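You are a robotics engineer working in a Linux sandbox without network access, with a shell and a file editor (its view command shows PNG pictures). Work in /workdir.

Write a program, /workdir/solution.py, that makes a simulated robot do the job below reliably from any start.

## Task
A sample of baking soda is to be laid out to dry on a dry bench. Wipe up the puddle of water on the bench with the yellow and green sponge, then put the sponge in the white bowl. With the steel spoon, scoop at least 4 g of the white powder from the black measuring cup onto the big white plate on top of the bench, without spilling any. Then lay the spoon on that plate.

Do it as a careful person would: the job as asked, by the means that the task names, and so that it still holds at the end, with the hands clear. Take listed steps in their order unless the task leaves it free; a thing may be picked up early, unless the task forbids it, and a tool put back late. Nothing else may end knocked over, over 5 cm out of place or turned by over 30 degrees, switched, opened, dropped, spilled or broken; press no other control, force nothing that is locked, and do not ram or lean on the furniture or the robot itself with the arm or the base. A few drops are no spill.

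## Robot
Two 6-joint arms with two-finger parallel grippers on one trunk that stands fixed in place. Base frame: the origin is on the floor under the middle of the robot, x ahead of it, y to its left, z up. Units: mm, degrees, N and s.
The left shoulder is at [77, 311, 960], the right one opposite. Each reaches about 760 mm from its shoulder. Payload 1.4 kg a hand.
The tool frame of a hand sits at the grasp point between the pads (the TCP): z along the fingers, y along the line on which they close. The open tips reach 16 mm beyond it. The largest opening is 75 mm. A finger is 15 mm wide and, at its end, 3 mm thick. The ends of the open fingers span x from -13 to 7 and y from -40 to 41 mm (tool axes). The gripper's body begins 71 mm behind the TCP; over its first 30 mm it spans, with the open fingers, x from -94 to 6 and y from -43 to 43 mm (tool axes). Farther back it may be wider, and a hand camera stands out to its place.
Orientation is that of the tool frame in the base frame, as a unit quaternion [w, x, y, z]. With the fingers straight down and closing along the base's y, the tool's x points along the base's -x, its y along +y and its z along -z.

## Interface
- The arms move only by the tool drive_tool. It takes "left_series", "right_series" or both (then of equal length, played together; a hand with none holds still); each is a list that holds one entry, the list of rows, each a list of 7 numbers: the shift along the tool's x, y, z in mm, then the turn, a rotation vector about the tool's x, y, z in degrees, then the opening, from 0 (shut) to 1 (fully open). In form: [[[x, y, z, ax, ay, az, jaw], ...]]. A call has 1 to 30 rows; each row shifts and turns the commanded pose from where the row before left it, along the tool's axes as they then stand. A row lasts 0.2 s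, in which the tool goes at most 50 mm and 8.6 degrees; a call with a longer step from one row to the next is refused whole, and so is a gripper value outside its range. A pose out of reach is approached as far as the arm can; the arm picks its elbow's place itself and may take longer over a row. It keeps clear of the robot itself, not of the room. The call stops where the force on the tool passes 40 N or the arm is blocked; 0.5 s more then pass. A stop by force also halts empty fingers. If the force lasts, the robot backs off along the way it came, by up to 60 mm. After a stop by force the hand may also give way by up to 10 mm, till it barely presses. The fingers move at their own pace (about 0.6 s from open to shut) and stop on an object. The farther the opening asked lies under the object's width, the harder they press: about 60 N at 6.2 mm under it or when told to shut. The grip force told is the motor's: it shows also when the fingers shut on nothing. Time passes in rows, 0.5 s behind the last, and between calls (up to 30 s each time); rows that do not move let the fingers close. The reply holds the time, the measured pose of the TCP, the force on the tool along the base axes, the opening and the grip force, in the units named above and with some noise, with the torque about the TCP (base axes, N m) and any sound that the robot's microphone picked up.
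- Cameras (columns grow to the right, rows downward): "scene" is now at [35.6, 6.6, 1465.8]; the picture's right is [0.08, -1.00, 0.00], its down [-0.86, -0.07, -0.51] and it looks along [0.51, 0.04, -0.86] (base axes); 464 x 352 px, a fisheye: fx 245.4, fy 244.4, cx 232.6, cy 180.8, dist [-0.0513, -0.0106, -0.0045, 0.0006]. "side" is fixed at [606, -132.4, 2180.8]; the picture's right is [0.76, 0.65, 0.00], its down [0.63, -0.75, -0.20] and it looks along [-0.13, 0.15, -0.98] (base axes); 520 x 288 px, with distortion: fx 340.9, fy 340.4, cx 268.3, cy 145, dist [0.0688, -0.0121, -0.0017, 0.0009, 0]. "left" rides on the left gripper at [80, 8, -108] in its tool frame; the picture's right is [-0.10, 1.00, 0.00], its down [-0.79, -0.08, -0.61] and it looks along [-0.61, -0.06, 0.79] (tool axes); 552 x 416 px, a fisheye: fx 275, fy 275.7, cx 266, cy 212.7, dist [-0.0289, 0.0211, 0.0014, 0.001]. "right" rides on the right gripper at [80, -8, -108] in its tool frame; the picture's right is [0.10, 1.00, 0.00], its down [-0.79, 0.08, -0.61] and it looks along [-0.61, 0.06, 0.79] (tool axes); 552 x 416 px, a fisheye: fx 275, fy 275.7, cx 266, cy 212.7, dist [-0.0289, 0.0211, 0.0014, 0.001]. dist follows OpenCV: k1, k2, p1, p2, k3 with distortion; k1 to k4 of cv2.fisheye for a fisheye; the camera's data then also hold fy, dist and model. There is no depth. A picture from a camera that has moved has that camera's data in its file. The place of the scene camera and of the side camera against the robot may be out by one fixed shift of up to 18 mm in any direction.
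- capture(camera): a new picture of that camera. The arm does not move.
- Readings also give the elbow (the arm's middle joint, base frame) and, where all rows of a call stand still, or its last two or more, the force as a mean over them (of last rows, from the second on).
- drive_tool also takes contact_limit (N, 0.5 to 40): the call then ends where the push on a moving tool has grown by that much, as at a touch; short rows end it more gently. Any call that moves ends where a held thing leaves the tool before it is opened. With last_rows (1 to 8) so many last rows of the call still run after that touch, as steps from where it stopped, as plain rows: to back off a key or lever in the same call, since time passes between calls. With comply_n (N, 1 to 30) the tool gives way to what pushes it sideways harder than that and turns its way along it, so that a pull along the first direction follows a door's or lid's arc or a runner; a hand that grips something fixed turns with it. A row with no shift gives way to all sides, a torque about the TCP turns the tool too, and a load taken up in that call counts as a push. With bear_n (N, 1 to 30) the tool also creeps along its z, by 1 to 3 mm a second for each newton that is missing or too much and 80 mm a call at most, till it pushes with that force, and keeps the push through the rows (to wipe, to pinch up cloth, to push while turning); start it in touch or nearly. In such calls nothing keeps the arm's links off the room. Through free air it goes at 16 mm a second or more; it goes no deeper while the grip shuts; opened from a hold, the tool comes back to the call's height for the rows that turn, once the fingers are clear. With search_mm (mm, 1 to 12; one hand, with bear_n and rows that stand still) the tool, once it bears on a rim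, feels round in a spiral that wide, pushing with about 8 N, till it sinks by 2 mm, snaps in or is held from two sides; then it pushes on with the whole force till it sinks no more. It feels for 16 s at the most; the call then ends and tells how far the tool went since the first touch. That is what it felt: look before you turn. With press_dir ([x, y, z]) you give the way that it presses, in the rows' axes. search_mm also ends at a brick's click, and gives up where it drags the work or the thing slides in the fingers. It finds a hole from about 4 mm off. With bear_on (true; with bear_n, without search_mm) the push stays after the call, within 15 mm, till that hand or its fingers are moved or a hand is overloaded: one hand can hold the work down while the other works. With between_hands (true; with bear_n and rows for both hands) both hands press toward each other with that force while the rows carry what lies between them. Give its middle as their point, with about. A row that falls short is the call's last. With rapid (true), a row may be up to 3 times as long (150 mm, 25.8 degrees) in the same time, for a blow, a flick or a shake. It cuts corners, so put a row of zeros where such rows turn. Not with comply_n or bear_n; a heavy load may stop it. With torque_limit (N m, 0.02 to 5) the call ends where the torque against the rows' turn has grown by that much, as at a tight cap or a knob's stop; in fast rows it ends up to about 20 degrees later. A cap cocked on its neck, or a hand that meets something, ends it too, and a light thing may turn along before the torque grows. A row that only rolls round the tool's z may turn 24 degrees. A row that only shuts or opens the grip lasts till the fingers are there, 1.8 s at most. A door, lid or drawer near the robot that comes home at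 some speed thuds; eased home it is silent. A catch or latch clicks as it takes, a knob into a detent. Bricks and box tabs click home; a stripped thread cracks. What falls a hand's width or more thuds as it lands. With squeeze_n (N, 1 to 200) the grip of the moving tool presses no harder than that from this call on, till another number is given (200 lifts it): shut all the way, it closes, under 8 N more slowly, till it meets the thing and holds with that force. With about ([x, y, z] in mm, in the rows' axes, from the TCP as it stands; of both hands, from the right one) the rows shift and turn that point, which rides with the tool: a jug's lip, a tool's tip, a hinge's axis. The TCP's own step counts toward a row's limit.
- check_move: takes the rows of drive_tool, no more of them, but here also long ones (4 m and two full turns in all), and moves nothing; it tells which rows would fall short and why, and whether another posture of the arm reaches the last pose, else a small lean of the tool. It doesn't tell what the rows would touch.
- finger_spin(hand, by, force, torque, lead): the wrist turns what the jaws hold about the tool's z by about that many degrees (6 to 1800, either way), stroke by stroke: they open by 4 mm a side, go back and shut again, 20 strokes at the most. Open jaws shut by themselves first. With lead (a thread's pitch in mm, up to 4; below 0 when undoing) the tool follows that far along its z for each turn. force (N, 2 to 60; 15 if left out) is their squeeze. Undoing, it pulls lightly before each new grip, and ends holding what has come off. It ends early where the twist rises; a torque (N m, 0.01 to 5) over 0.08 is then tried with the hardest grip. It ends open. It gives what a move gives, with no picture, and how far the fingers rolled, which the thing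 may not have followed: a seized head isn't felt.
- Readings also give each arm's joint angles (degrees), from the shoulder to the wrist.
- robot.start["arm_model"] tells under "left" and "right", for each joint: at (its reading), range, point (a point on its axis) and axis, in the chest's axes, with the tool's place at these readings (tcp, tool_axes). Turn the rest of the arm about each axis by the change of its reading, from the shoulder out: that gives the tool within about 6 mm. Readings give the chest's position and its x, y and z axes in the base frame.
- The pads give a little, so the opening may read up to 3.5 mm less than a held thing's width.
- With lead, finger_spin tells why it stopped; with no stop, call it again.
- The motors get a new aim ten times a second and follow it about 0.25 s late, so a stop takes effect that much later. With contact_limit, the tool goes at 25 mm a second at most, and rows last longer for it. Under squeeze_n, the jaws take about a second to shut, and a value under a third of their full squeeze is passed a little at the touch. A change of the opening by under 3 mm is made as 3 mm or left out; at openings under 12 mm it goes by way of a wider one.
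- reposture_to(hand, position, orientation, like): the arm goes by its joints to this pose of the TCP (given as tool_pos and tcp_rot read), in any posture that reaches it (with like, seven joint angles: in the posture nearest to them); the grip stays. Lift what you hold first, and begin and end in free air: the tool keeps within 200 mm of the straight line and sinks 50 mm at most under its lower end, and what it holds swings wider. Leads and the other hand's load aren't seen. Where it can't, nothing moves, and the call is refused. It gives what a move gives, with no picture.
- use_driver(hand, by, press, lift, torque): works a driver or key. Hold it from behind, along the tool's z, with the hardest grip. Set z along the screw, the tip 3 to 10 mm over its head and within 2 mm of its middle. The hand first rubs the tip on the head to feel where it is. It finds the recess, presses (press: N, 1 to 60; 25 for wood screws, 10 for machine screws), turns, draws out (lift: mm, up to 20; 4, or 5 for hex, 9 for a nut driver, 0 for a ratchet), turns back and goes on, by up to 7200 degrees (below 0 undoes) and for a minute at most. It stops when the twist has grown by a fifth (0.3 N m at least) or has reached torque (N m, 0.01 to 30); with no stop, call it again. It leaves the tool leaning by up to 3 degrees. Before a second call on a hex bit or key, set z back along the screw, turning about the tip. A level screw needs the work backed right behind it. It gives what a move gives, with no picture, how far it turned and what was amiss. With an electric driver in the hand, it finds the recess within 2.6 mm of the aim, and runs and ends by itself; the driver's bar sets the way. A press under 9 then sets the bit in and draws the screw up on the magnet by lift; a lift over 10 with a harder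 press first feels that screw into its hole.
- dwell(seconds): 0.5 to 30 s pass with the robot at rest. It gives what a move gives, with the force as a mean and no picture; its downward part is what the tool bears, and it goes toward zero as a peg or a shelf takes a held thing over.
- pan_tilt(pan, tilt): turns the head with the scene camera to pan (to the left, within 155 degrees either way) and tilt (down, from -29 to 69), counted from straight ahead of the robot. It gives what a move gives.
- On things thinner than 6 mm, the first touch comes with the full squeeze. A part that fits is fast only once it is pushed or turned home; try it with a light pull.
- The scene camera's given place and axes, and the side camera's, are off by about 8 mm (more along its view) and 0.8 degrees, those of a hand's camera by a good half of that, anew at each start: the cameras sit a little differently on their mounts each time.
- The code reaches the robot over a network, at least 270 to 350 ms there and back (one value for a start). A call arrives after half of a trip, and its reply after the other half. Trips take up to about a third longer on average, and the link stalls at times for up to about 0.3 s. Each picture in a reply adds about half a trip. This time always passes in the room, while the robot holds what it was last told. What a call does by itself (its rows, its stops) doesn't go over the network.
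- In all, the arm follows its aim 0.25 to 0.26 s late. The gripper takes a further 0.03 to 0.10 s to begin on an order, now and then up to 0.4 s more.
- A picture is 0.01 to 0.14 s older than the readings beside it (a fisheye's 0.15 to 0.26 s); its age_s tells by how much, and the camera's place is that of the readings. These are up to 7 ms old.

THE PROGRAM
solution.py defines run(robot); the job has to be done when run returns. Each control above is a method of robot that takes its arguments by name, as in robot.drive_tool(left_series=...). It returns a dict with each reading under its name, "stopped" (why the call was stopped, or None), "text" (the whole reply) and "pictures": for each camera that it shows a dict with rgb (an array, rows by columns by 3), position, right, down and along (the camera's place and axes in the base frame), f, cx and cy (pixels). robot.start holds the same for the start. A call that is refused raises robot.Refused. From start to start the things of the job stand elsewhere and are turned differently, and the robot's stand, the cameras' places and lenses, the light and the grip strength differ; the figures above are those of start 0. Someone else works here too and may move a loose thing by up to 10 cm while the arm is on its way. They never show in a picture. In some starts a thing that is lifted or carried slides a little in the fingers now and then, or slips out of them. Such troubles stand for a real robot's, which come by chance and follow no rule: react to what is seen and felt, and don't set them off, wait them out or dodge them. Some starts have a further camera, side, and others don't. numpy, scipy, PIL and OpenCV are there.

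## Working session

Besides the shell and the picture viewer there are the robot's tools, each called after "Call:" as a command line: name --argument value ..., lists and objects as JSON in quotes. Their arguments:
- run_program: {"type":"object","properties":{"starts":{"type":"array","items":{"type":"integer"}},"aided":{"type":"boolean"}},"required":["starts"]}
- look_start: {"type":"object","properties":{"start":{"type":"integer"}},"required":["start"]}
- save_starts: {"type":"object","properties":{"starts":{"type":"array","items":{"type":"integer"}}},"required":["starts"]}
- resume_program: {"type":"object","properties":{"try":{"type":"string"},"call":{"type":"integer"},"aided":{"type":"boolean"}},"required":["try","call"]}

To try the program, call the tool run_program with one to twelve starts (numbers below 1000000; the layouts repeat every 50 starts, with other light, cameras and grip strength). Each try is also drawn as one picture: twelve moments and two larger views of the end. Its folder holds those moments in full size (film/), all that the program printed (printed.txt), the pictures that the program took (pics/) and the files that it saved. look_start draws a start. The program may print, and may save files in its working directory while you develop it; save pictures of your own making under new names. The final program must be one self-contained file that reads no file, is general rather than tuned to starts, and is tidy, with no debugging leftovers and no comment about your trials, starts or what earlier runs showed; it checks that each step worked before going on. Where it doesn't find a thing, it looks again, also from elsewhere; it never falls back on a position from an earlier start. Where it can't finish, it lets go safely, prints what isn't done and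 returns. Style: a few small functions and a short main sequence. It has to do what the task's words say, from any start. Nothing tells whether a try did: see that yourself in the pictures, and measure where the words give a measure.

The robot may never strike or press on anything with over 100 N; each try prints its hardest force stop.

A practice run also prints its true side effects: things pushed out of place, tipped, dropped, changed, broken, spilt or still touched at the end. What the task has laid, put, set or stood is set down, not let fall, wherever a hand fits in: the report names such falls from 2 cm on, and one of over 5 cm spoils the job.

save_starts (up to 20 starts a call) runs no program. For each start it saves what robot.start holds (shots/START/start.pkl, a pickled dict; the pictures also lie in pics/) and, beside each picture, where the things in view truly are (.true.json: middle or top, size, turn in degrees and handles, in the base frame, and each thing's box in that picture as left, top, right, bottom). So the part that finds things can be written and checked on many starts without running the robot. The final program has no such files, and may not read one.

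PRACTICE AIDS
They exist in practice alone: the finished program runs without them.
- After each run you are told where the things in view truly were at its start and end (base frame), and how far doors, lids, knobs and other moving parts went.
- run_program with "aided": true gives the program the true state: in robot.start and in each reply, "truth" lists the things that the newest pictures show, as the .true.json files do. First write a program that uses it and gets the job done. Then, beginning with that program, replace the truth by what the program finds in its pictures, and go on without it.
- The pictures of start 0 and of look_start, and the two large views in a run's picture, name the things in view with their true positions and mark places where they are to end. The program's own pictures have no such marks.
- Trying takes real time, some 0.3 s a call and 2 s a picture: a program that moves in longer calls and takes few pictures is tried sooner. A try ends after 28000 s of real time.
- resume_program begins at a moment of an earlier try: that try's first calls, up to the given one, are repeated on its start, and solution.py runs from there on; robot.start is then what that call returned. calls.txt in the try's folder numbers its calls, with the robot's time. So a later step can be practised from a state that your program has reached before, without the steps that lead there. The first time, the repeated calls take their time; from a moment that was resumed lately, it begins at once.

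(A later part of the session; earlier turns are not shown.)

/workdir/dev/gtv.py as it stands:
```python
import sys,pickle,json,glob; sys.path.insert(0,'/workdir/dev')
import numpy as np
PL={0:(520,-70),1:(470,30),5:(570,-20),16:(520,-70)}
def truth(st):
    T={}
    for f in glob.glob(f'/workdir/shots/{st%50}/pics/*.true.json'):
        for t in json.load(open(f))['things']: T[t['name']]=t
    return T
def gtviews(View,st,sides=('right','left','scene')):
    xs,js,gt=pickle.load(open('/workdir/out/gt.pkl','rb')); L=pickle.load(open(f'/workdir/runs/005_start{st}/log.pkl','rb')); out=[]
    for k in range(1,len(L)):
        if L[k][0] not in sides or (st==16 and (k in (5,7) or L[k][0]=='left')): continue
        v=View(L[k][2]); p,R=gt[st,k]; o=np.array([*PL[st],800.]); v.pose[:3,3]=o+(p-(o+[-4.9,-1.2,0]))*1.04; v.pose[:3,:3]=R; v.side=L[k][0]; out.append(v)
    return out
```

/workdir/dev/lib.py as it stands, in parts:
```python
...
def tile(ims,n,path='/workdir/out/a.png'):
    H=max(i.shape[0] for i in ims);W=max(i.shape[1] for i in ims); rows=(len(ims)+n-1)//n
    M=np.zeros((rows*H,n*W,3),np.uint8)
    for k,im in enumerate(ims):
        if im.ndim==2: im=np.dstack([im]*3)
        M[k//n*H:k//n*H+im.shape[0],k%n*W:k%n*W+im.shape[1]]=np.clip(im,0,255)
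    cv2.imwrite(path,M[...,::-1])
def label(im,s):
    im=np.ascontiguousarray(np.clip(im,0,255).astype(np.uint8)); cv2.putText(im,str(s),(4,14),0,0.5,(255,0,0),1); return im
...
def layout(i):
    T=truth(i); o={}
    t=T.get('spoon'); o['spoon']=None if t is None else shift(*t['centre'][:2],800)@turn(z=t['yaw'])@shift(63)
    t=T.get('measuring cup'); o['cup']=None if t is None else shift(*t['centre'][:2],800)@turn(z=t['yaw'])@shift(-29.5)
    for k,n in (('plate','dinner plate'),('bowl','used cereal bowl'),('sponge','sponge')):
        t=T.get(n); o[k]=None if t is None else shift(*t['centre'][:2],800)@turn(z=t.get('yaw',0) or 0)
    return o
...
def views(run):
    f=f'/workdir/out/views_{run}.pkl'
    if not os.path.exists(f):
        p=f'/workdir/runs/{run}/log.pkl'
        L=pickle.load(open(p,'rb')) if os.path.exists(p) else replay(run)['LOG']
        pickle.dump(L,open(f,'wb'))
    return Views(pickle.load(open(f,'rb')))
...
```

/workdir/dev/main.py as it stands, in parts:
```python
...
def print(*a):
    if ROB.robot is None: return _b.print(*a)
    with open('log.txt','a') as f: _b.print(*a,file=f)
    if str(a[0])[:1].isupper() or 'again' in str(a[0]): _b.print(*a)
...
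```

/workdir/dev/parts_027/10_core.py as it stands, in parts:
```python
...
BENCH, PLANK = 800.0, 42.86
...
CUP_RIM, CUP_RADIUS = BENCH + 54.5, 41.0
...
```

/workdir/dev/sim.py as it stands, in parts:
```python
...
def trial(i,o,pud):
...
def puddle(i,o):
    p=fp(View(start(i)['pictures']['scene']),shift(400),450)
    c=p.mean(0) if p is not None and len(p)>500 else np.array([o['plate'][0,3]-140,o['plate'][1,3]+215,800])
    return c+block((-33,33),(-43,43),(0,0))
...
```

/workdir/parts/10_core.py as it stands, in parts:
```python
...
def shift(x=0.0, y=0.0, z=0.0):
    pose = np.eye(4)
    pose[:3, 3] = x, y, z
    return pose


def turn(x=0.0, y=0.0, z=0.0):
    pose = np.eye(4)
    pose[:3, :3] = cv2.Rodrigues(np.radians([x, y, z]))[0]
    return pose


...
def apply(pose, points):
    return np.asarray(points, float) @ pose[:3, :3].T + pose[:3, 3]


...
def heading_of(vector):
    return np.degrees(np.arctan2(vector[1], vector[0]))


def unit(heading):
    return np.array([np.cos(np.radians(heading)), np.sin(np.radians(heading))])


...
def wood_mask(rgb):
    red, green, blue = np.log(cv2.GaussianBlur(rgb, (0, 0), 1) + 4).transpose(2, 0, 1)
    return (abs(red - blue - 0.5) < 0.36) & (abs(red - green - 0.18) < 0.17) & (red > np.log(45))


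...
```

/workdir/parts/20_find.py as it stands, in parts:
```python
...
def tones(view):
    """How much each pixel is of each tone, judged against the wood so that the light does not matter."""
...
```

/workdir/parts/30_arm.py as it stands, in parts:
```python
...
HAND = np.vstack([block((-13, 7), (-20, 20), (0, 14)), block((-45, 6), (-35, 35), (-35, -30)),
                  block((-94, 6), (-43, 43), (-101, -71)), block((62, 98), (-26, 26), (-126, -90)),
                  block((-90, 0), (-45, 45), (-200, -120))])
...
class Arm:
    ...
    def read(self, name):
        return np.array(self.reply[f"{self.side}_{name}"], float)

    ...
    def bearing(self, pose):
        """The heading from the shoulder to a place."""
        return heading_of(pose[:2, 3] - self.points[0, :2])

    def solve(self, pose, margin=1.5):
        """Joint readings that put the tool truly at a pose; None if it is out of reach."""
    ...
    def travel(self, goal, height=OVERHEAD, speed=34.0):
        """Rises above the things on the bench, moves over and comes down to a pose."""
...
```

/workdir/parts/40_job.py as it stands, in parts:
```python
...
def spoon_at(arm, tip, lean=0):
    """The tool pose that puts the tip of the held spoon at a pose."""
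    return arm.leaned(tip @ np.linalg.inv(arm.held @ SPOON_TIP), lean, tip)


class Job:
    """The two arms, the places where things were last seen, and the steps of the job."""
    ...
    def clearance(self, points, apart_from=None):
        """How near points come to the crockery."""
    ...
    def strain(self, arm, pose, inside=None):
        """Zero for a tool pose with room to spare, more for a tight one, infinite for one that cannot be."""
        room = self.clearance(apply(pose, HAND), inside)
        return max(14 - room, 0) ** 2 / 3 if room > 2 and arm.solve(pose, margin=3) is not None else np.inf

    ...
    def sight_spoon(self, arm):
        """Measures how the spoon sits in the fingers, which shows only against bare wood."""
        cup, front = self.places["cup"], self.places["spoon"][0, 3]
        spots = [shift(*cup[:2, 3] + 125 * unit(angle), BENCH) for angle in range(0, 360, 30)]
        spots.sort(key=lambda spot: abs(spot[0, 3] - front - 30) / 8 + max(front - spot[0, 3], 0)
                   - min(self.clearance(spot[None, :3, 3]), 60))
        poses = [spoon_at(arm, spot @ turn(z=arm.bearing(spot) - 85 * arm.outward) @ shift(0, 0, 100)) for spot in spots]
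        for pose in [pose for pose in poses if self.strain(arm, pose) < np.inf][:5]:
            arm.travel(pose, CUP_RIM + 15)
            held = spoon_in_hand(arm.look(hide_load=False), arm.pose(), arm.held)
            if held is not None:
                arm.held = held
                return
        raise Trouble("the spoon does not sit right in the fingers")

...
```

```bash
cd /workdir && cat dev/sim.py && cat dev/main.py && cat dev/dbg.py && cat dev/build.sh && cat dev/lib.py && cat dev/heaps.py
```

```text
exec(open('/workdir/dev/lib.py').read())
import time,io,contextlib,traceback
class Sim:
    class Refused(Exception): pass
    def __init__(s,i,o):
        s.start=start(i); s.o=o; s.k={n:Arm(Fake(i),n) for n in ('left','right')}; s.aim={n:a.read_pose() for n,a in s.k.items()}
        s.r=dict(s.start); s.t=0; s.calls=0; s.worst={}; s.job=None; s.others=[(n,np.array(t['centre'][:2])*[1,1-2*MIRROR],min(t['size'][:2])/2+8,t['foot_top_z'][1]) for n,t in truth(i).items() if 'size' in t and n not in('sponge','used cereal bowl','spoon','measuring cup','dinner plate') and t['foot_top_z'][1]>830]; s.short=0; s.phase=''
    def pan_tilt(s,**k): return s.r
    def drive_tool(s,**k):
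        side='left' if 'left_series' in k else 'right'; rows=k[side+'_series'][0]; a=s.k[side]; assert 1<=len(rows)<=30; s.calls+=1
        arm=s.job.arms[side=='right']
        for r in rows:
            assert np.linalg.norm(r[:3])<=50 and np.linalg.norm(r[3:6])<=8.6,r
            s.aim[side]=p=s.aim[side]@shift(*r[:3])@turn(*r[3:6]); s.t+=.2
        s.t+=1
        s.r=dict(s.r); s.r['stopped']=None; s.r['time_s']=s.t
        s.r[side+'_finger_gap']=rows[-1][6]*75 or (47 if (side=='left')!=bool(MIRROR) else 8)
        return s.r
NAMES=dict(pick_up='pick_up',wipe_up_the_puddle='wipe',put_the_sponge_in_the_bowl='put_in_bowl',sight_spoon='sight_spoon',spoon_powder_onto_the_plate='spoon_powder',lay_the_spoon_on_the_plate='lay_spoon',park='park',locate='locate',approach='approach',look_at='look_at',is_put_away='check',set_down='set_down')
def follow_hook(sim):
    old=Arm.drive
    def drive(arm,aims,**k):
        old(arm,aims,**k)
        sim.r[arm.side+'_tool_pos']=arm.aim[:3,3]; sim.r[arm.side+'_tcp_rot']=np.roll(Rotation.from_matrix(arm.aim[:3,:3]).as_quat(),1)
        j=arm.solve0(arm.aim)
        if j is None: raise RuntimeError('sim: end pose unreachable')
        sim.r[arm.side+'_joint angles']=np.insert(j,2,0)
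        ph=[f.name for f in traceback.extract_stack() if f.name in NAMES]; ph=[NAMES[p] for p in ph]
        inner=ph[-1] if ph[-1] in('approach','look_at') else ''; ph=[p for p in ph if p not in('approach','look_at')][-1]
        J=Job.__new__(Job); J.places=sim.o
        def note(k,c):
            if c<sim.worst.get(k,99): sim.worst[k]=c
        for p in aims:
            p=arm.correction(arm.solve0(p),arm.errors)@p if arm.errors.any() else p
            pts=apply(p,HAND); c=J.clearance(pts,None if inner else {'put_in_bowl':'bowl','lay_spoon':'plate'}.get(ph)); note(ph+inner[:1],min(c,pts[:,2].min()-800+10))
            if ph=='put_in_bowl':
                b=sim.o['bowl']; r=np.linalg.norm(pts[:,:2]-b[:2,3],axis=1); W=np.array([[74,867],[71,850],[63,832],[50,816]]); W=np.vstack([np.linspace(u,v,8) for u,v in zip(W,W[1:])])
                note('bowlwall',np.linalg.norm(np.c_[r,pts[:,2]][:,None]-W,axis=-1).min())
            if arm.load:
                ld=apply(p@arm.held,BULKS[arm.load])
                if inner or ph in('pick_up','sight_spoon','locate'): note('held '+ph+inner[:1],min(J.clearance(ld),ld[:,2].min()-800+16))
                pts=np.vstack([pts,ld])
            for nm,cx,rad,top in sim.others:
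                note(nm,np.hypot(np.maximum(np.linalg.norm(pts[:,:2]-cx,axis=1)-rad,0),np.maximum(pts[:,2]-top,0)).min()-15)
            if arm.load=='spoon' and ph=='spoon_powder' and inner:
                sp=p@arm.held; note('roll',25-abs(np.degrees(np.arcsin(sp[2,1]))))
    return old,drive
Arm.FRICTION=np.zeros(6)
WERR=float(os.environ.get('WERR',0)); MIRROR=int(os.environ.get('MIRROR',0))
def solve0(a,p):
    e=a.errors; a.errors=0*e; j=a.solve(p,-0.5); a.errors=e; return j
Arm.solve0=solve0
_init=Arm.__init__
def init(a,*k): _init(a,*k); a.errors[3]=WERR
Arm.__init__=init
class V0:
    pose=np.eye(4)
    tones={'green':0}
    def sample(s,*a): return np.ones(1)
def trial(i,o,pud):
    global find,find_puddle,spoon_in_hand,powder_grams,spoon_on_plate,sponge_in_bowl
    powder_grams=lambda *a: 9; spoon_on_plate=sponge_in_bowl=lambda *a: True
    sim=Sim(i,o); old,Arm.drive=follow_hook(sim)
    Arm.look=lambda s,**k: V0()
    find=lambda v,t,n,r=0: o[t]; find_puddle=lambda *a: pud; spoon_in_hand=lambda v,t,h: h
    def survey(job,things,pan=0):
        sim.job=job
        for a in job.arms:
            if not a.load: job.park(a)
        job.places.update(o); job.places['puddle']=shift(*pud.mean(0))
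    Job.survey=survey; Job.is_dry=lambda s,v: True
    t=time.time(); buf=io.StringIO()
    try:
        with contextlib.redirect_stdout(buf): run(sim)
        res='ok'
    except Exception as e: res=repr(e)+' '+str([f.name for f in traceback.extract_tb(e.__traceback__)][2:])
    Arm.drive=old
    msg=[l for l in buf.getvalue().splitlines() if 'not' in l.lower() or 'again' in l or 'Stop' in l]
    return res,msg,{k:round(v) for k,v in sim.worst.items() if v<10},round(sim.t),round(time.time()-t,1)
fp=find_puddle
def puddle(i,o):
    p=fp(View(start(i)['pictures']['scene']),shift(400),450)
    c=p.mean(0) if p is not None and len(p)>500 else np.array([o['plate'][0,3]-140,o['plate'][1,3]+215,800])
    return c+block((-33,33),(-43,43),(0,0))
if __name__=='__main__':
    for i in eval(sys.argv[1]):
        o=layout(i); pud=puddle(i,o)
        if MIRROR: M=np.diag([1,-1,1,1.]); o={k:M@v@M for k,v in o.items()}; pud=pud*[1,-1,1]
        print(i,pud.mean(0)[:2].round(),*trial(i,o,pud),flush=True)
run=recorded(run)
import builtins as _b, sys as _sys
_LOGF=[]
def print(*a):
    if ROB.robot is None: return _b.print(*a)
    with open('log.txt','a') as f: _b.print(*a,file=f)
    if str(a[0])[:1].isupper() or 'again' in str(a[0]): _b.print(*a)
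_follow=Arm.follow
def _f(s,poses,speed=34.0):
    import traceback
    try: return _follow(s,poses,speed)
    finally:
        if VERB:
            p=s.pose(); print(f"[{ROB.n}] {s.reply['time_s']:.0f}s",'/'.join(f.name for f in traceback.extract_stack()[:-1] if f.name in dir(Job) and f.name!='use')[-40:],s.side[0],p[:3,3].round(),'miss',(p[:3,3]-poses[-1][:3,3]).round(),'F',s.read('force').round(),'gap',s.read('finger_gap'),s.reply['stopped'] or '')
Arm.follow=_f
_fit=fit_outline; _search=search; _L={}
def fit_outline(*a,**k):
    r=_fit(*a,**k); _L['fit']=r; _L['best']=max(_L.get('best',0),r[1]); return r
def search(*a,**k):
    r=_search(*a,**k); _L['search']=r; return r
_find=find
def find(view,thing,near,*a):
    r=_find(view,thing,near,*a); print('   find' if _sys._getframe(2).f_code.co_name!='look' else '      also',thing,'view',len(LOG)-1,ph(_L['fit'][0]),round(float(_L['search'][0]),2),round(float(_L['fit'][1]),2),'OK' if r is not None else 'NONE'); return r
_sih=spoon_in_hand
def spoon_in_hand(*a):
    _L['best']=0; r=_sih(*a); print('   inhand view',len(LOG)-1,round(float(_L['best']),2),None if r is None else step_between(a[2]@SPOON_TIP,r@SPOON_TIP)); return r
_dry=Job.is_dry
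def _d(s,arm):
    r=_dry(s,arm); points,wet=wetness(arm.view,s.places['puddle'],130); wet=wet[np.all((points>=s.puddle.min(0)-10)&(points<=s.puddle.max(0)+10),-1)]
    print('   dry?',r,round(np.isnan(wet).mean(),2),np.nanpercentile(wet,[50,90,98,100])*100); return r
Job.is_dry=_d
_sib=sponge_in_bowl
def sponge_in_bowl(view,bowl):
    print('   green view',len(LOG)-1,round(float((view.sample(grid(bowl[:2,3],48,BOWL_RIM-10,2.0),view.tones["green"]+view.tones["yellow"])>0.4).mean()),2)); return _sib(view,bowl)
_drive=Arm.drive
def _dr(s,aims,**k):
    try: return _drive(s,aims,**k)
    finally:
        if s.reply['stopped']: print('   STOP',ROB.n,s.reply['stopped'][:70],s.pose()[:3,3].round())
Arm.drive=_dr


# ---- development only
import pickle as _pk, time as _tm
np.set_printoptions(precision=1, suppress=True, linewidth=170)
LOG=[]
_look=Arm.look; _SEEN=[None]; _pfs=pose_from_seams
def pose_from_seams(v):
    _SEEN[0]=_pfs(v); return _SEEN[0]
def _look2(self,**k):
    t=_tm.process_time(); v=_look(self,**k); v.seen=_SEEN[0]
    LOG.append(dict(side=self.side,rgb=v.rgb.astype(np.uint8),pose=v.pose,tool=self.pose(),seen=v.seen,t=self.reply['time_s'],focus=v.focus,centre=v.centre,radii=v.radii,gap=self.read('finger_gap'),held=self.held,load=self.load,errors=self.errors.copy(),hide=k.get('hide_load',True)))
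    if VLOOK or v.seen is None:
        if v.seen is None: print('  look',len(LOG)-1,self.side,'no seams')
        else:
            g=v.pose[:3,3]-v.seen[:3,3]; print('  look',len(LOG)-1,self.side,'res',np.array([(g[0]+self.errors[7]+PLANK/2)%PLANK-PLANK/2,g[2]]),step_between(v.pose,v.seen)[3:],'err',self.errors,self.tips is not None,round(_tm.process_time()-t,1))
    return v
Arm.look=_look2
VERB=True; VLOOK=False
def dump(): _pk.dump(LOG,open('log.pkl','wb'))
def show(a,msg=''):
    p=a.pose(); print(msg,'t',a.reply['time_s'],'pos',p[:3,3],'lag',a.read_pose()[:3,3]-a.aim[:3,3],step_between(a.aim,a.read_pose())[3:],'F',a.read('force'),'gap',a.read('finger_gap'),a.read('gripper_force'),a.reply['stopped'])
def tru(robot,name):
    for t in (robot.start.get('truth') or []):
        if name in t['name']: return t
def go(a,p,msg='',**k):
    a.follow([p],**k); print(msg,'miss',a.pose()[:3,3]-p[:3,3],step_between(p,a.pose())[3:],a.reply['stopped'] or '')
def ph(p): return np.r_[p[:3,3],heading_of(p[:3,0])] if p is not None else None
import os as _os, json as _js
class Rec:
    """Logs calls; replays the first calls of an earlier try when /workdir/resume.json exists."""
    def __init__(s,robot,old=None,n=0):
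        s.robot=robot; s.Refused=getattr(robot,'Refused',Exception); s.old=[]; s.n=0
        if old is None and _os.path.exists('/workdir/resume.json'):
            old,n=_js.load(open('/workdir/resume.json'))
        if old:
            s.old=_pk.load(open(f'/workdir/runs/{old}/calls.pkl','rb'))[:n+1]
        s.log=[s.old[0] if s.old else ('start',{},s.pack(robot.start))]; s.start=s.unpack(s.log[0][2])
    def pack(s,r):
        r=dict(r); r['pictures']={c:{**p,'rgb':cv2.imencode('.png',p['rgb'])[1]} for c,p in r.get('pictures',{}).items()}; return r
    def unpack(s,r):
        r=dict(r); r['pictures']={c:{**p,'rgb':cv2.imdecode(p['rgb'],1)} for c,p in r['pictures'].items()}; return r
    def __getattr__(s,name):
        def call(**k):
            s.n+=1
            if s.n<len(s.old):
                assert s.old[s.n][0]==name,(s.n,name,s.old[s.n][0]); s.log.append(s.old[s.n]); return s.unpack(s.old[s.n][2])
            if s.robot is None: raise EOFError(f'end of record at call {s.n}')
            r=getattr(s.robot,name)(**k); s.log.append((name,k,s.pack(r))); return r
        return call
    def save(s): _pk.dump(s.log,open('calls.pkl','wb'))
def recorded(f):
    def run(robot):
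        global ROB
        ROB=robot if isinstance(robot,Rec) else Rec(robot)
        try: f(ROB)
        finally:
            if ROB.robot is not None: ROB.save(); dump()
    return run
#!/bin/sh
cd /workdir; cat parts/[1-4]*.py dev/dbg.py ${1:-dev/main.py} > solution.py; python -m py_compile solution.py
import sys,pickle,json,glob,os; sys.path.insert(0,'/workdir/dev')
for f in sorted(glob.glob('/workdir/parts/[0-4]*.py')): exec(compile(open(f).read(),f,'exec'))
from gtv import truth
np.set_printoptions(precision=1,suppress=True,linewidth=170)
def start(i): return pickle.load(open(f'/workdir/shots/{i}/start.pkl','rb'))
def tile(ims,n,path='/workdir/out/a.png'):
    H=max(i.shape[0] for i in ims);W=max(i.shape[1] for i in ims); rows=(len(ims)+n-1)//n
    M=np.zeros((rows*H,n*W,3),np.uint8)
    for k,im in enumerate(ims):
        if im.ndim==2: im=np.dstack([im]*3)
        M[k//n*H:k//n*H+im.shape[0],k%n*W:k%n*W+im.shape[1]]=np.clip(im,0,255)
    cv2.imwrite(path,M[...,::-1])
def label(im,s):
    im=np.ascontiguousarray(np.clip(im,0,255).astype(np.uint8)); cv2.putText(im,str(s),(4,14),0,0.5,(255,0,0),1); return im
def up(im): return np.ascontiguousarray(im.swapaxes(0,1)[::-1,::-1])   # plan: x up, y left
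class Fake:
    def __init__(s,i): s.start=start(i)
def layout(i):
    T=truth(i); o={}
    t=T.get('spoon'); o['spoon']=None if t is None else shift(*t['centre'][:2],800)@turn(z=t['yaw'])@shift(63)
    t=T.get('measuring cup'); o['cup']=None if t is None else shift(*t['centre'][:2],800)@turn(z=t['yaw'])@shift(-29.5)
    for k,n in (('plate','dinner plate'),('bowl','used cereal bowl'),('sponge','sponge')):
        t=T.get(n); o[k]=None if t is None else shift(*t['centre'][:2],800)@turn(z=t.get('yaw',0) or 0)
    return o
def replay(run,quiet=True):
    """Re-runs a try's own program on its record; gives its namespace (LOG holds the views)."""
    import io,contextlib
    ns={}; exec(compile(open(f'/workdir/runs/{run}/solution.py').read(),f'/workdir/runs/{run}/solution.py','exec'),ns)
    with contextlib.redirect_stdout(io.StringIO() if quiet else sys.stdout):
        try: ns['run'](ns['Rec'](None,run,10**6))
        except Exception as e: print('replay ended:',repr(e),file=sys.stderr)
    return ns
def views(run):
    f=f'/workdir/out/views_{run}.pkl'
    if not os.path.exists(f):
        p=f'/workdir/runs/{run}/log.pkl'
        L=pickle.load(open(p,'rb')) if os.path.exists(p) else replay(run)['LOG']
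        pickle.dump(L,open(f,'wb'))
    return Views(pickle.load(open(f,'rb')))
class Views:
    def __init__(s,L): s.L=L
    def __len__(s): return len(s.L)
    def __getitem__(s,k):
        d=s.L[k]
        v=View(dict(rgb=d['rgb'],position=d['pose'][:3,3],right=d['pose'][:3,0],down=d['pose'][:3,1],along=d['pose'][:3,2],f=d['focus'][0],fy=d['focus'][1],cx=d['centre'][0],cy=d['centre'][1],dist=[0,0,0,0]))
        v.radii=d['radii']; v.tool=d['tool']; v.gap=d['gap']; v.side=d['side']; v.t=d['t']; v.seen=d['seen']
        if v.tool is not None: v.hide_fingers(v.tool,v.gap)
        v.held=d.get('held')
        if d.get('load') and d['hide']: v.hide(apply(v.tool@v.held,BULKS[d['load']]))
        return v
def draw(v,pts,sc=2,im=None,col=(255,0,0)):
    if im is None: im=cv2.resize(v.rgb.astype(np.uint8),None,fx=sc,fy=sc,interpolation=cv2.INTER_CUBIC)
    for p in v.pixels(pts).reshape(-1,2): cv2.circle(im,tuple(((p+.5)*sc-.5).round().astype(int).tolist()),1,col,-1)
    return im
exec(open('/workdir/dev/lib.py').read())
import re,inspect
src=open('/workdir/parts/20_find.py').read(); a=src.index('def powder_grams'); b=src.index('def spoon_on_plate')
exec(src[a:b].replace('def powder_grams','def powder_mask').replace('.sum() / 4 * GRAMS_PER_MM2',''))
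cols=[]
for run in sorted(os.path.basename(r) for a in sys.argv[1:] for r in glob.glob('/workdir/runs/'+a+'*')):
    V=views(run); log=open(f'/workdir/runs/{run}/log.txt').read()
    m=re.findall(r'find plate view (\d+) \[\s*(\S+)\s+(\S+).*\nAbout',log)
    if not m: print(run,'none'); continue
    k=int(m[-1][0]); P=shift(float(m[-1][1]),float(m[-1][2]),800); v=V[k]
    held=re.findall(r'spoon_powder/approach.*\n\s+find plate view (\d+).*\n(?!About)',log)
    A=powder_mask(v,P); im=v.sample(grid(P[:2,3],75,PLATE_FLOOR+4,.5)); im[A^ndimage.binary_erosion(A)]=(255,0,0)
    S=200
    cols.append([label(cv2.resize(up(im),(S,S)),f'{run[-3:]} {A.sum()/4*GRAMS_PER_MM2:.0f} g'),cv2.resize(V.L[int(held[-1])]['rgb'][:120,215:335],(S,S),interpolation=cv2.INTER_CUBIC),
      cv2.resize(up(V[len(V)-1].sample(grid(P[:2,3],150,PLATE_FLOOR+4,1))),(S,S),interpolation=cv2.INTER_AREA)])
n=min(6,len(cols)); out=[]
for i in range(0,len(cols),n):
    for r in range(3): out+=[c[r] for c in cols[i:i+n]]+[np.zeros((S,S,3))]*(n-len(cols[i:i+n]))
tile(out,n)
```

```bash
cd /workdir && cat > dev/t11.py <<'EOF'
import os,sys
os.environ['WERR']=sys.argv[2]
src=open('/workdir/dev/sim.py').read().replace("if __name__=='__main__':","if 0:")
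exec(src)
_ss=Job.sight_spoon
def ss(self,arm):
    cup=self.places['cup']; print('cup',cup[:3,3].round(),'spoon',self.places['spoon'][:3,3].round(),heading_of(self.places['spoon'][:3,0]),file=sys.stderr)
    print(arm.held.round(2),file=sys.stderr)
    for angle in range(0,360,30):
        spot=shift(*cup[:2, 3] + 125 * unit(angle), BENCH)
        p=spoon_at(arm, spot @ turn(z=arm.bearing(spot) - 85 * arm.outward) @ shift(0, 0, 100))
        print(angle,spot[:2,3].round(),round(self.clearance(apply(p,HAND))),arm.solve(p,3),arm.solve(p,-20),file=sys.stderr)
    print(arm.limits,file=sys.stderr)
    return _ss(self,arm)
Job.sight_spoon=ss
i=int(sys.argv[1]); o=layout(i); pud=puddle(i,o)
print(i,*trial(i,o,pud))
EOF
python dev/t11.py 23 6
```

```text
23 ok ['Stopping, as the spoon does not sit right in the fingers.', 'Not done: spoon powder onto the plate', 'Not done: lay the spoon on the plate'] {} 188 1.9cup [ 587. -272.  800.] spoon [ 386. -206.  800.] -76.0
[[ 0.9  0.   0.5 59.8]
 [-0.  -1.   0.  -0. ]
 [ 0.5 -0.  -0.9 56.5]
 [ 0.   0.   0.   1. ]]
0 [ 712. -272.] 107 None None
30 [ 696. -210.] 73 None None
60 [ 650. -164.] 37 None None
90 [ 587. -147.] 32 None None
120 [ 525. -164.] 32 None None
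150 [ 479. -210.] 58 None [-17.4  54.5  52.6  80.4  63.   62.2]
180 [ 462. -272.] 112 None [-27.2  48.1  64.3  75.9  63.3  60.4]
210 [ 479. -335.] 158 None [-34.8  52.3  56.7  78.8  63.1  61.6]
240 [ 525. -381.] 183 None None
270 [ 587. -397.] 183 None None
300 [ 650. -381.] 165 None None
330 [ 696. -335.] 139 None None
[[-148.  173.]
 [ -88.  118.]
 [   2.  175.]
 [ -88.   88.]
 [   2.  178.]
 [-118.  118.]]
```

```bash
cd /workdir && python - <<'EOF'
p='parts/40_job.py'; s=open(p).read()
old=s[s.index("        poses = [spoon_at(arm, spot @ turn(z=arm.bearing(spot) - 85"):s.index("            arm.travel(pose, CUP_RIM + 15)")]
new='''        tips = [spot @ turn(z=arm.bearing(spot) - 85 * arm.outward) @ shift(0, 0, 100) for spot in spots]
        poses = [min((spoon_at(arm, tip, lean) for lean in (0, 10, 20)), key=lambda pose: self.strain(arm, pose))
                 for tip in tips]
        for pose in [pose for pose in poses if self.strain(arm, pose) < np.inf][:5]:
'''
s=s.replace(old,new); open(p,'w').write(s)
EOF
(WERR=6 python dev/sim.py "range(0,50)" > out/sim6.txt 2>&1 &) ; MIRROR=1 WERR=-3 python dev/sim.py "range(0,50)" > out/simm.txt 2>&1; sleep 5; cat out/sim6.txt | awk '{print}' | cut -c1-200; echo; cut -c1-200 out/simm.txt
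```

```text
0 [382. 155.] ok [] {} 288 9.7
1 [324. 235.] ok [] {} 292 9.4
2 [306. 202.] ok [] {} 297 9.2
3 [364. 195.] ok [] {'spoon_powdera': 9} 300 9.8
4 [332. 265.] ok [] {} 291 9.2
5 [434. 196.] ok [] {} 292 9.4
6 [366. 247.] ok [] {} 298 10.2
7 [362. 192.] ok [] {} 300 10.0
8 [326. 208.] ok [] {} 295 9.4
9 [427. 130.] ok [] {} 294 9.8
10 [388. 190.] ok [] {} 293 10.1
11 [432. 207.] ok [] {} 288 9.9
12 [430. 195.] ok [] {} 296 10.8
13 [432. 262.] ok [] {'spoon_powdera': 8} 293 10.6
14 [381. 157.] ok [] {} 287 10.2
15 [389. 258.] ok [] {} 291 9.3
16 [389. 148.] ok [] {} 292 8.6
17 [329. 194.] ok [] {} 296 7.8
18 [366. 192.] ok [] {'spoon_powdera': 10} 308 9.8
19 [327. 147.] ok [] {} 295 7.2
20 [327. 137.] ok [] {} 287 7.2
21 [322. 209.] ok [] {} 281 8.3
22 [370. 209.] ok [] {'spoon_powdera': 10} 302 9.9
23 [431. 201.] ok [] {} 306 10.9
24 [431. 186.] ok [] {} 290 8.7
25 [387. 237.] ok [] {} 289 10.0
26 [384. 198.] ok [] {'pick_up': 9} 297 8.1
27 [317. 200.] ok [] {} 285 8.4
28 [336. 150.] ok [] {} 290 7.8
29 [431. 241.] ok [] {} 291 9.4
30 [435. 191.] ok [] {} 288 8.6
31 [418. 187.] ok [] {} 295 9.2
32 [365. 189.] ok [] {} 302 8.7
33 [357. 248.] ok [] {} 300 8.7
34 [384. 250.] ok [] {} 291 8.5
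35 [420. 228.] ok [] {} 294 9.8
36 [317. 208.] ok [] {} 283 8.3
37 [378. 191.] ok [] {'spoon_powdera': 10} 292 10.7
38 [387. 197.] ok [] {} 293 8.5
39 [398. 200.] ok [] {} 296 10.4
40 [425. 197.] ok [] {} 291 9.7
41 [430. 195.] ok [] {'spoon_powdera': 10} 296 10.5
42 [338. 146.] ok [] {} 289 7.7
43 [376. 199.] ok [] {} 290 9.9
44 [342. 190.] ok [] {} 285 7.7
45 [321. 261.] ok [] {} 298 7.6
46 [351. 142.] ok [] {} 291 8.2
47 [324. 190.] ok [] {} 293 8.3

0 [ 382. -155.] ok [] {} 280 9.3
1 [ 324. -235.] ok [] {} 293 9.3
2 [ 306. -202.] ok [] {} 301 9.0
3 [ 364. -195.] ok [] {} 291 9.4
4 [ 332. -265.] ok [] {} 292 9.1
5 [ 434. -196.] ok [] {'spoon_powdera': 8} 299 9.0
6 [ 366. -247.] ok [] {} 296 9.9
7 [ 362. -192.] ok [] {} 288 9.6
8 [ 326. -208.] ok [] {} 299 9.1
9 [ 427. -130.] ok [] {} 291 9.4
10 [ 388. -190.] ok [] {} 285 9.7
11 [ 432. -207.] ok [] {} 286 9.7
12 [ 430. -195.] ok [] {} 295 10.2
13 [ 432. -262.] ok [] {} 294 9.9
14 [ 381. -157.] ok [] {} 286 9.8
15 [ 389. -258.] ok [] {} 287 8.8
16 [ 389. -148.] ok [] {} 288 8.7
17 [ 329. -194.] ok [] {} 298 7.7
18 [ 366. -192.] ok [] {} 297 9.2
19 [ 327. -147.] ok [] {} 297 7.3
20 [ 327. -137.] ok [] {} 288 7.1
21 [ 322. -209.] ok [] {} 291 8.1
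22 [ 370. -209.] ok [] {} 293 9.6
23 [ 431. -201.] ok [] {} 298 10.2
24 [ 431. -186.] ok [] {} 290 8.7
25 [ 387. -237.] ok [] {} 287 9.4
26 [ 384. -198.] ok [] {'pick_up': 9} 299 7.9
27 [ 317. -200.] ok [] {} 288 8.3
28 [ 336. -150.] ok [] {} 293 7.5
29 [ 431. -241.] ok [] {} 288 8.8
30 [ 435. -191.] ok [] {'spoon_powdera': 9} 297 8.2
31 [ 418. -187.] ok [] {} 290 8.7
32 [ 365. -189.] ok [] {} 292 8.1
33 [ 357. -248.] ok [] {} 303 8.0
34 [ 384. -250.] ok [] {} 297 8.1
35 [ 420. -228.] ok [] {} 295 8.6
36 [ 317. -208.] ok [] {} 285 7.7
37 [ 378. -191.] ok [] {} 286 10.5
38 [ 387. -197.] ok [] {} 294 8.2
39 [ 398. -200.] ok [] {} 298 9.8
40 [ 425. -197.] ok [] {} 288 9.7
41 [ 430. -195.] ok [] {} 295 9.8
42 [ 338. -146.] ok [] {} 289 7.4
43 [ 376. -199.] ok [] {} 287 9.9
44 [ 342. -190.] ok [] {} 293 7.9
45 [ 321. -261.] ok [] {} 299 8.0
46 [ 351. -142.] ok [] {} 291 8.1
47 [ 324. -190.] ok [] {} 297 7.7
48 [ 365. -219.] ok [] {'spoon_powdera': 10} 296 8.6
49 [ 337. -150.] ok [] {} 292 8.0
```

```bash
cd /workdir && tail -n 3 out/sim6.txt && ls resume.json 2>/dev/null; dev/build.sh && wc -l solution.py
```

```text
47 [324. 190.] ok [] {} 293 8.3
48 [365. 219.] ok [] {} 308 9.2
49 [337. 150.] ok [] {} 289 8.2
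1057 solution.py
```

Call:
run_program --starts '[104,112,113]'

```text
start 104: the program ran to its end; ended at 329 s after 127 calls; force stops 0; side effects: none; picture: runs/031_start104/film.png
truly, at the start (base frame, mm): sponge middle [442.0, 296.0, 816.0]; used cereal bowl middle [620.0, 330.0, 834.0], turned 87.0 degrees; spoon middle [270.0, -73.0, 809.0], turned 106.0 degrees; measuring cup middle [459.0, -213.0, 828.0], turned -87.0 degrees; dinner plate middle [470.0, 30.0, 812.0], turned -90.0 degrees; left bench drawer middle [441.0, 232.0, 674.0], slid to 0.0 (shut 0.0, open 420.0)
truly, at the end (base frame, mm): sponge middle [625.0, 330.0, 841.0]; used cereal bowl middle [620.0, 330.0, 834.0], turned 87.0 degrees; spoon middle [460.0, -17.0, 823.0], turned 121.0 degrees; measuring cup middle [459.0, -213.0, 828.0], turned -87.0 degrees; dinner plate middle [470.0, 30.0, 812.0], turned -90.0 degrees; used mug middle [350.0, -618.0, 847.0], turned -90.0 degrees; right bench drawer middle [440.0, -413.0, 674.0], slid to 0.0 (shut 0.0, open 420.0); left bench drawer middle [441.0, 232.0, 674.0], slid to 0.0 (shut 0.0, open 420.0)
truly, parts that move: left bench drawer slides from 0 (shut) to 420 (open) mm: 0 at the start, 0 to 0 on the way, 0 at the end; right bench drawer slides from 0 (shut) to 420 (open) mm: 0 at the start, 0 to 0 on the way, 0 at the end; spray bottle trigger turns from 0 (shut) to 20 (open) degrees: -0 at the start, -0 to -0 on the way, -0 at the end; kitchen scale tare button slides from 0 (shut) to 2 (open) mm: -0 at the start, -0 to -0 on the way, -0 at the end
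About 11 g of powder are on the plate.
The job is done.

start 112: the program ran to its end; ended at 253 s after 114 calls; force stops 0; side effects: none; picture: runs/031_start112/film.png
truly, at the start (base frame, mm): sponge middle [503.0, 320.0, 816.0]; used cereal bowl middle [720.0, 180.0, 834.0], turned -90.0 degrees; spoon middle [404.0, -118.0, 809.0], turned -90.0 degrees; measuring cup middle [577.0, -265.0, 828.0], turned -76.0 degrees; dinner plate middle [570.0, -20.0, 812.0], turned -90.0 degrees; cutlery basket middle [496.0, 796.0, 833.0], turned 0.0 degrees
truly, at the end (base frame, mm): sponge middle [734.0, 177.0, 844.0]; used cereal bowl middle [720.0, 180.0, 834.0], turned -90.0 degrees; spoon middle [404.0, -118.0, 809.0], turned -90.0 degrees; measuring cup middle [577.0, -265.0, 828.0], turned -76.0 degrees; dinner plate middle [570.0, -20.0, 812.0], turned -90.0 degrees; used mug middle [450.0, -668.0, 847.0], turned -90.0 degrees; right bench drawer middle [540.0, -463.0, 674.0], slid to 0.0 (shut 0.0, open 420.0)
truly, parts that move: left bench drawer slides from 0 (shut) to 420 (open) mm: 0 at the start, 0 to 0 on the way, 0 at the end; spray bottle trigger turns from 0 (shut) to 20 (open) degrees: -0 at the start, -0 to -0 on the way, -0 at the end; right bench drawer slides from 0 (shut) to 420 (open) mm: 0 at the start, 0 to 0 on the way, 0 at the end; kitchen scale tare button slides from 0 (shut) to 2 (open) mm: -0 at the start, -0 to -0 on the way, -0 at the end
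Stopping, as the plate is nowhere to be seen.
Not done: spoon powder onto the plate
Not done: lay the spoon on the plate

start 113: the program ran to its end; ended at 363 s after 130 calls; force stops 0; side effects: none; picture: runs/031_start113/film.png
truly, at the start (base frame, mm): sponge middle [532.0, 288.0, 816.0]; used cereal bowl middle [698.0, 275.0, 834.0], turned -10.0 degrees; spoon middle [377.0, -31.0, 809.0], turned -85.0 degrees; measuring cup middle [593.0, -188.0, 828.0], turned 22.0 degrees; dinner plate middle [570.0, 30.0, 812.0], turned -90.0 degrees
truly, at the end (base frame, mm): sponge middle [706.0, 273.0, 842.0]; used cereal bowl middle [698.0, 275.0, 834.0], turned -10.0 degrees; spoon middle [548.0, -12.0, 823.0], turned 90.0 degrees; measuring cup middle [592.0, -186.0, 828.0], turned 20.0 degrees; dinner plate middle [570.0, 30.0, 812.0], turned -90.0 degrees; used mug middle [450.0, -618.0, 847.0], turned -90.0 degrees; right bench drawer middle [540.0, -413.0, 674.0], slid to 0.0 (shut 0.0, open 420.0)
truly, parts that move: right bench drawer slides from 0 (shut) to 420 (open) mm: 0 at the start, 0 to 0 on the way, 0 at the end; left bench drawer slides from 0 (shut) to 420 (open) mm: 0 at the start, 0 to 0 on the way, 0 at the end; spray bottle trigger turns from 0 (shut) to 20 (open) degrees: -0 at the start, -0 to -0 on the way, -0 at the end; kitchen scale tare button slides from 0 (shut) to 2 (open) mm: -0 at the start, -0 to -0 on the way, -0 at the end
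About 12 g of powder are on the plate.
The job is done.
```

```bash
cd /workdir && cut -c1-170 runs/031_start112/log.txt | tail -n 75
```

```text
   find plate view 2 [597.  -29.9 800.   -0.5] 0.89 1.0 OK
[13] 26s locate/look_at l [642. 201. 954.] miss [3. 1. 9.] F [ 3. -1.  2.] gap 75.1 
      also plate view 3 [609.3 -28.3 800.    0.1] 0.83 1.0 OK
   find bowl view 3 [760.9 173.6 800.   -0.6] 0.55 0.66 OK
[17] 33s locate/look_at l [674. 190. 931.] miss [-2.  1. -1.] F [-5.  1. -1.] gap 75.1 
      also plate view 4 [600.6 -28.2 800.    0.1] 0.83 1.0 OK
   find bowl view 4 [752.6 170.8 800.    4.5] 0.55 0.78 OK
[20] 39s locate/look_at l [423. 205. 957.] miss [-1. -1. -4.] F [5. 0. 1.] gap 75.1 
[23] 44s pick_up/locate/look_at l [482. 324. 960.] miss [ 1.  0. -1.] F [-2. -0.  0.] gap 75.1 
   find sponge view 6 [528.7 317.4 800.   22.3] 0.92 1.0 OK
[27] 51s pick_up/approach l [528. 317. 872.] miss [-0. -0. -2.] F [-3. -0.  1.] gap 75.1 
   find sponge view 7 [527.2 314.7 800.   22. ] 0.86 0.96 OK
[30] 56s pick_up l [528. 314. 827.] miss [ 1. -1.  1.] F [0. 1. 2.] gap 75.1 
[34] 65s pick_up l [528. 314. 872.] miss [ 0. -1. -2.] F [ 1.  1. -2.] gap 42.2 
[36] 70s wipe_up_the_puddle/look_at l [483. 377. 929.] miss [1. 0. 0.] F [-4. -2. -1.] gap 42.2 
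[39] 78s wipe_up_the_puddle l [450. 275. 845.] miss [-1.  0. -1.] F [0. 1. 2.] gap 42.2 
[43] 97s wipe_up_the_puddle l [458. 267. 827.] miss [ 7. -7.  6.] F [ 3. -3.  1.] gap 42.2 
[45] 101s wipe_up_the_puddle l [447. 275. 847.] miss [-4.  0. -4.] F [ 0. -1. -3.] gap 42.2 
[47] 108s wipe_up_the_puddle/is_dry/look_at l [481. 377. 929.] miss [-1.  1. -0.] F [-5. -1. -1.] gap 42.2 
   dry? True 0.02 [0.1 1.6 2.5 3.6]
[50] 115s put_the_sponge_in_the_bowl/approach l [753. 171. 935.] miss [ 0.  1. -6.] F [-3.  0. -1.] gap 42.2 
  look 10 left no seams
      also plate view 10 [601.  -31.9 800.    0. ] 0.18 0.0 NONE
      also bowl view 10 [753.1 171.6 800.    0.1] 0.29 0.8 OK
   find bowl view 10 [753.1 171.6 800.    0.1] 0.29 0.8 OK
[53] 120s put_the_sponge_in_the_bowl l [754. 173. 856.] miss [1. 1. 3.] F [-1.  0.  1.] gap 42.2 
[57] 128s put_the_sponge_in_the_bowl/let_go l [753. 172. 914.] miss [-1. -0. -7.] F [ 6. -2. -1.] gap 70.0 
[59] 132s is_put_away/look_at l [674. 186. 920.] miss [-1. -0. -5.] F [ 3. -0. -1.] gap 70.0 
      also plate view 11 [595.8 -24.4 800.    0.3] 0.82 1.0 OK
      also bowl view 11 [747.8 175.8 800.    0. ] 0.3 0.61 OK
   green view 11 0.66
[62] 140s park l [ 250.  428. 1003.] miss [0. 2. 3.] F [ 3. -1.  0.] gap 70.0 
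[64] 148s locate/look_at r [ 503.  -76. 1038.] miss [-1.  1.  1.] F [-2. -0.  0.] gap 75.1 
      also cup view 12 [ 548.7 -233.7  800.   -74.8] 0.42 0.92 OK
   find plate view 12 [551.  -19.9 800.    0. ] 0.24 0.0 NONE
[67] 152s locate/leads/survey/park l [ 249.  428. 1001.] miss [-1.  2.  1.] F [3. 0. 2.] gap 70.0 
[69] 159s locate/leads/survey/park r [ 250. -427. 1001.] miss [-0. -1.  1.] F [-3.  2. -2.] gap 75.1 
[73] 168s locate/look_at r [ 469.  -62. 1035.] miss [-0.  2. -1.] F [ 1. -1.  1.] gap 75.1 
      also cup view 13 [ 546.5 -233.6  800.   -74.8] 0.46 0.95 OK
   find plate view 13 [548. -18. 800.   0.] 0.23 0.0 NONE
[76] 172s locate/leads/survey/park l [ 248.  427. 1001.] miss [-2.  1.  1.] F [3. 2. 1.] gap 70.0 
[78] 179s locate/leads/survey/park r [ 249. -427. 1001.] miss [-1. -1.  1.] F [-2.  2. -2.] gap 75.1 
[82] 188s locate/look_at r [ 470.  -62. 1038.] miss [0. 2. 1.] F [-0. -0.  0.] gap 75.1 
      also cup view 14 [ 546.3 -232.5  800.   -74.7] 0.46 0.95 OK
   find plate view 14 [548. -18. 800.   0.] 0.23 0.0 NONE
[85] 196s locate/look_at r [ 274. -278. 1054.] miss [-1. -1.  2.] F [2. 2. 3.] gap 75.1 
   find plate view 15 [ 292. -246.  800.    0.] 0.04 0.0 NONE
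[88] 202s locate/look_at r [ 455. -274. 1052.] miss [ 0. -0.  0.] F [-2.  0.  0.] gap 75.1 
      also cup view 16 [ 571.6 -239.1  800.   -74.6] 0.54 1.0 OK
   find plate view 16 [ 496. -296.  800.    0.] 0.07 0.0 NONE
[91] 207s locate/look_at r [ 301. -116. 1056.] miss [-3.  1. -0.] F [3. 1. 3.] gap 75.1 
  look 17 right no seams
   find plate view 17 [ 410. -112.  800.    0.] 0.05 0.0 NONE
[94] 212s locate/look_at r [ 442. -127. 1045.] miss [-1. -2. -0.] F [-6. -1. -3.] gap 75.1 
      also cup view 18 [ 573.  -237.2  800.   -73.5] 0.41 0.78 OK
   find plate view 18 [576.3 -21.9 800.   -0.8] 0.26 0.79 OK
[97] 218s locate/look_at r [ 484.  -70. 1038.] miss [-1.  2.  1.] F [-5. -2. -2.] gap 75.1 
      also cup view 19 [ 573.2 -231.8  800.   -74.7] 0.45 0.94 OK
   find plate view 19 [574.3 -15.9 800.    0. ] 0.24 0.0 NONE
[100] 224s locate/look_at r [ 297. -404. 1057.] miss [-2. -2.  0.] F [2. 0. 2.] gap 75.1 
   find plate view 20 [ 388. -430.  800.    0.] 0.04 0.0 NONE
[103] 231s locate/look_at r [ 458. -402. 1052.] miss [1. 2. 0.] F [-3.  0. -1.] gap 75.1 
      also cup view 21 [ 569.6 -235.5  800.   -75.4] 0.53 1.0 OK
   find plate view 21 [ 494. -292.  800.    0.] 0.08 0.0 NONE
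[106] 238s locate/look_at r [ 300.    9. 1051.] miss [ 0.  1. -1.] F [3. 3. 2.] gap 75.1 
  look 22 right no seams
   find plate view 22 [418.  38. 800.   0.] 0.03 0.0 NONE
[109] 242s locate/look_at r [ 439.   -5. 1039.] miss [ 1. -1.  2.] F [-1. -0.  1.] gap 75.1 
      also cup view 23 [ 570.  -234.5  800.    21.1] 0.21 0.32 NONE
   find plate view 23 [574. -18. 800.   0.] 0.24 0.0 NONE
Stopping, as the plate is nowhere to be seen.
Not done: spoon powder onto the plate
Not done: lay the spoon on the plate
[112] 247s give_up/park l [ 248.  427. 1001.] miss [-2.  1.  1.] F [1. 0. 1.] gap 70.0 
[114] 253s give_up/park r [ 251. -425. 1001.] miss [1. 1. 1.] F [ 3. -1.  1.] gap 75.1 
```

```bash
cd /workdir && cat > dev/t12.py <<'EOF'
exec(open('/workdir/dev/lib.py').read())
V=views(sys.argv[1]); ims=[]
for k in eval(sys.argv[2]):
    v=V[k]; ims+= [label(v.rgb,k)]+[v.tones[t]*255 for t in sys.argv[3].split(',')]
    w=wood_mask(v.rgb); print(k,np.median(v.rgb[w],0),w.mean().round(2))
tile(ims,1+len(sys.argv[3].split(',')))
EOF
python dev/t12.py 031_start112 "[2,12,18]" white,pale
```

```text
2 [135. 113.  90.] 0.3
12 [166. 139. 118.] 0.86
18 [165. 136. 116.] 0.86
```

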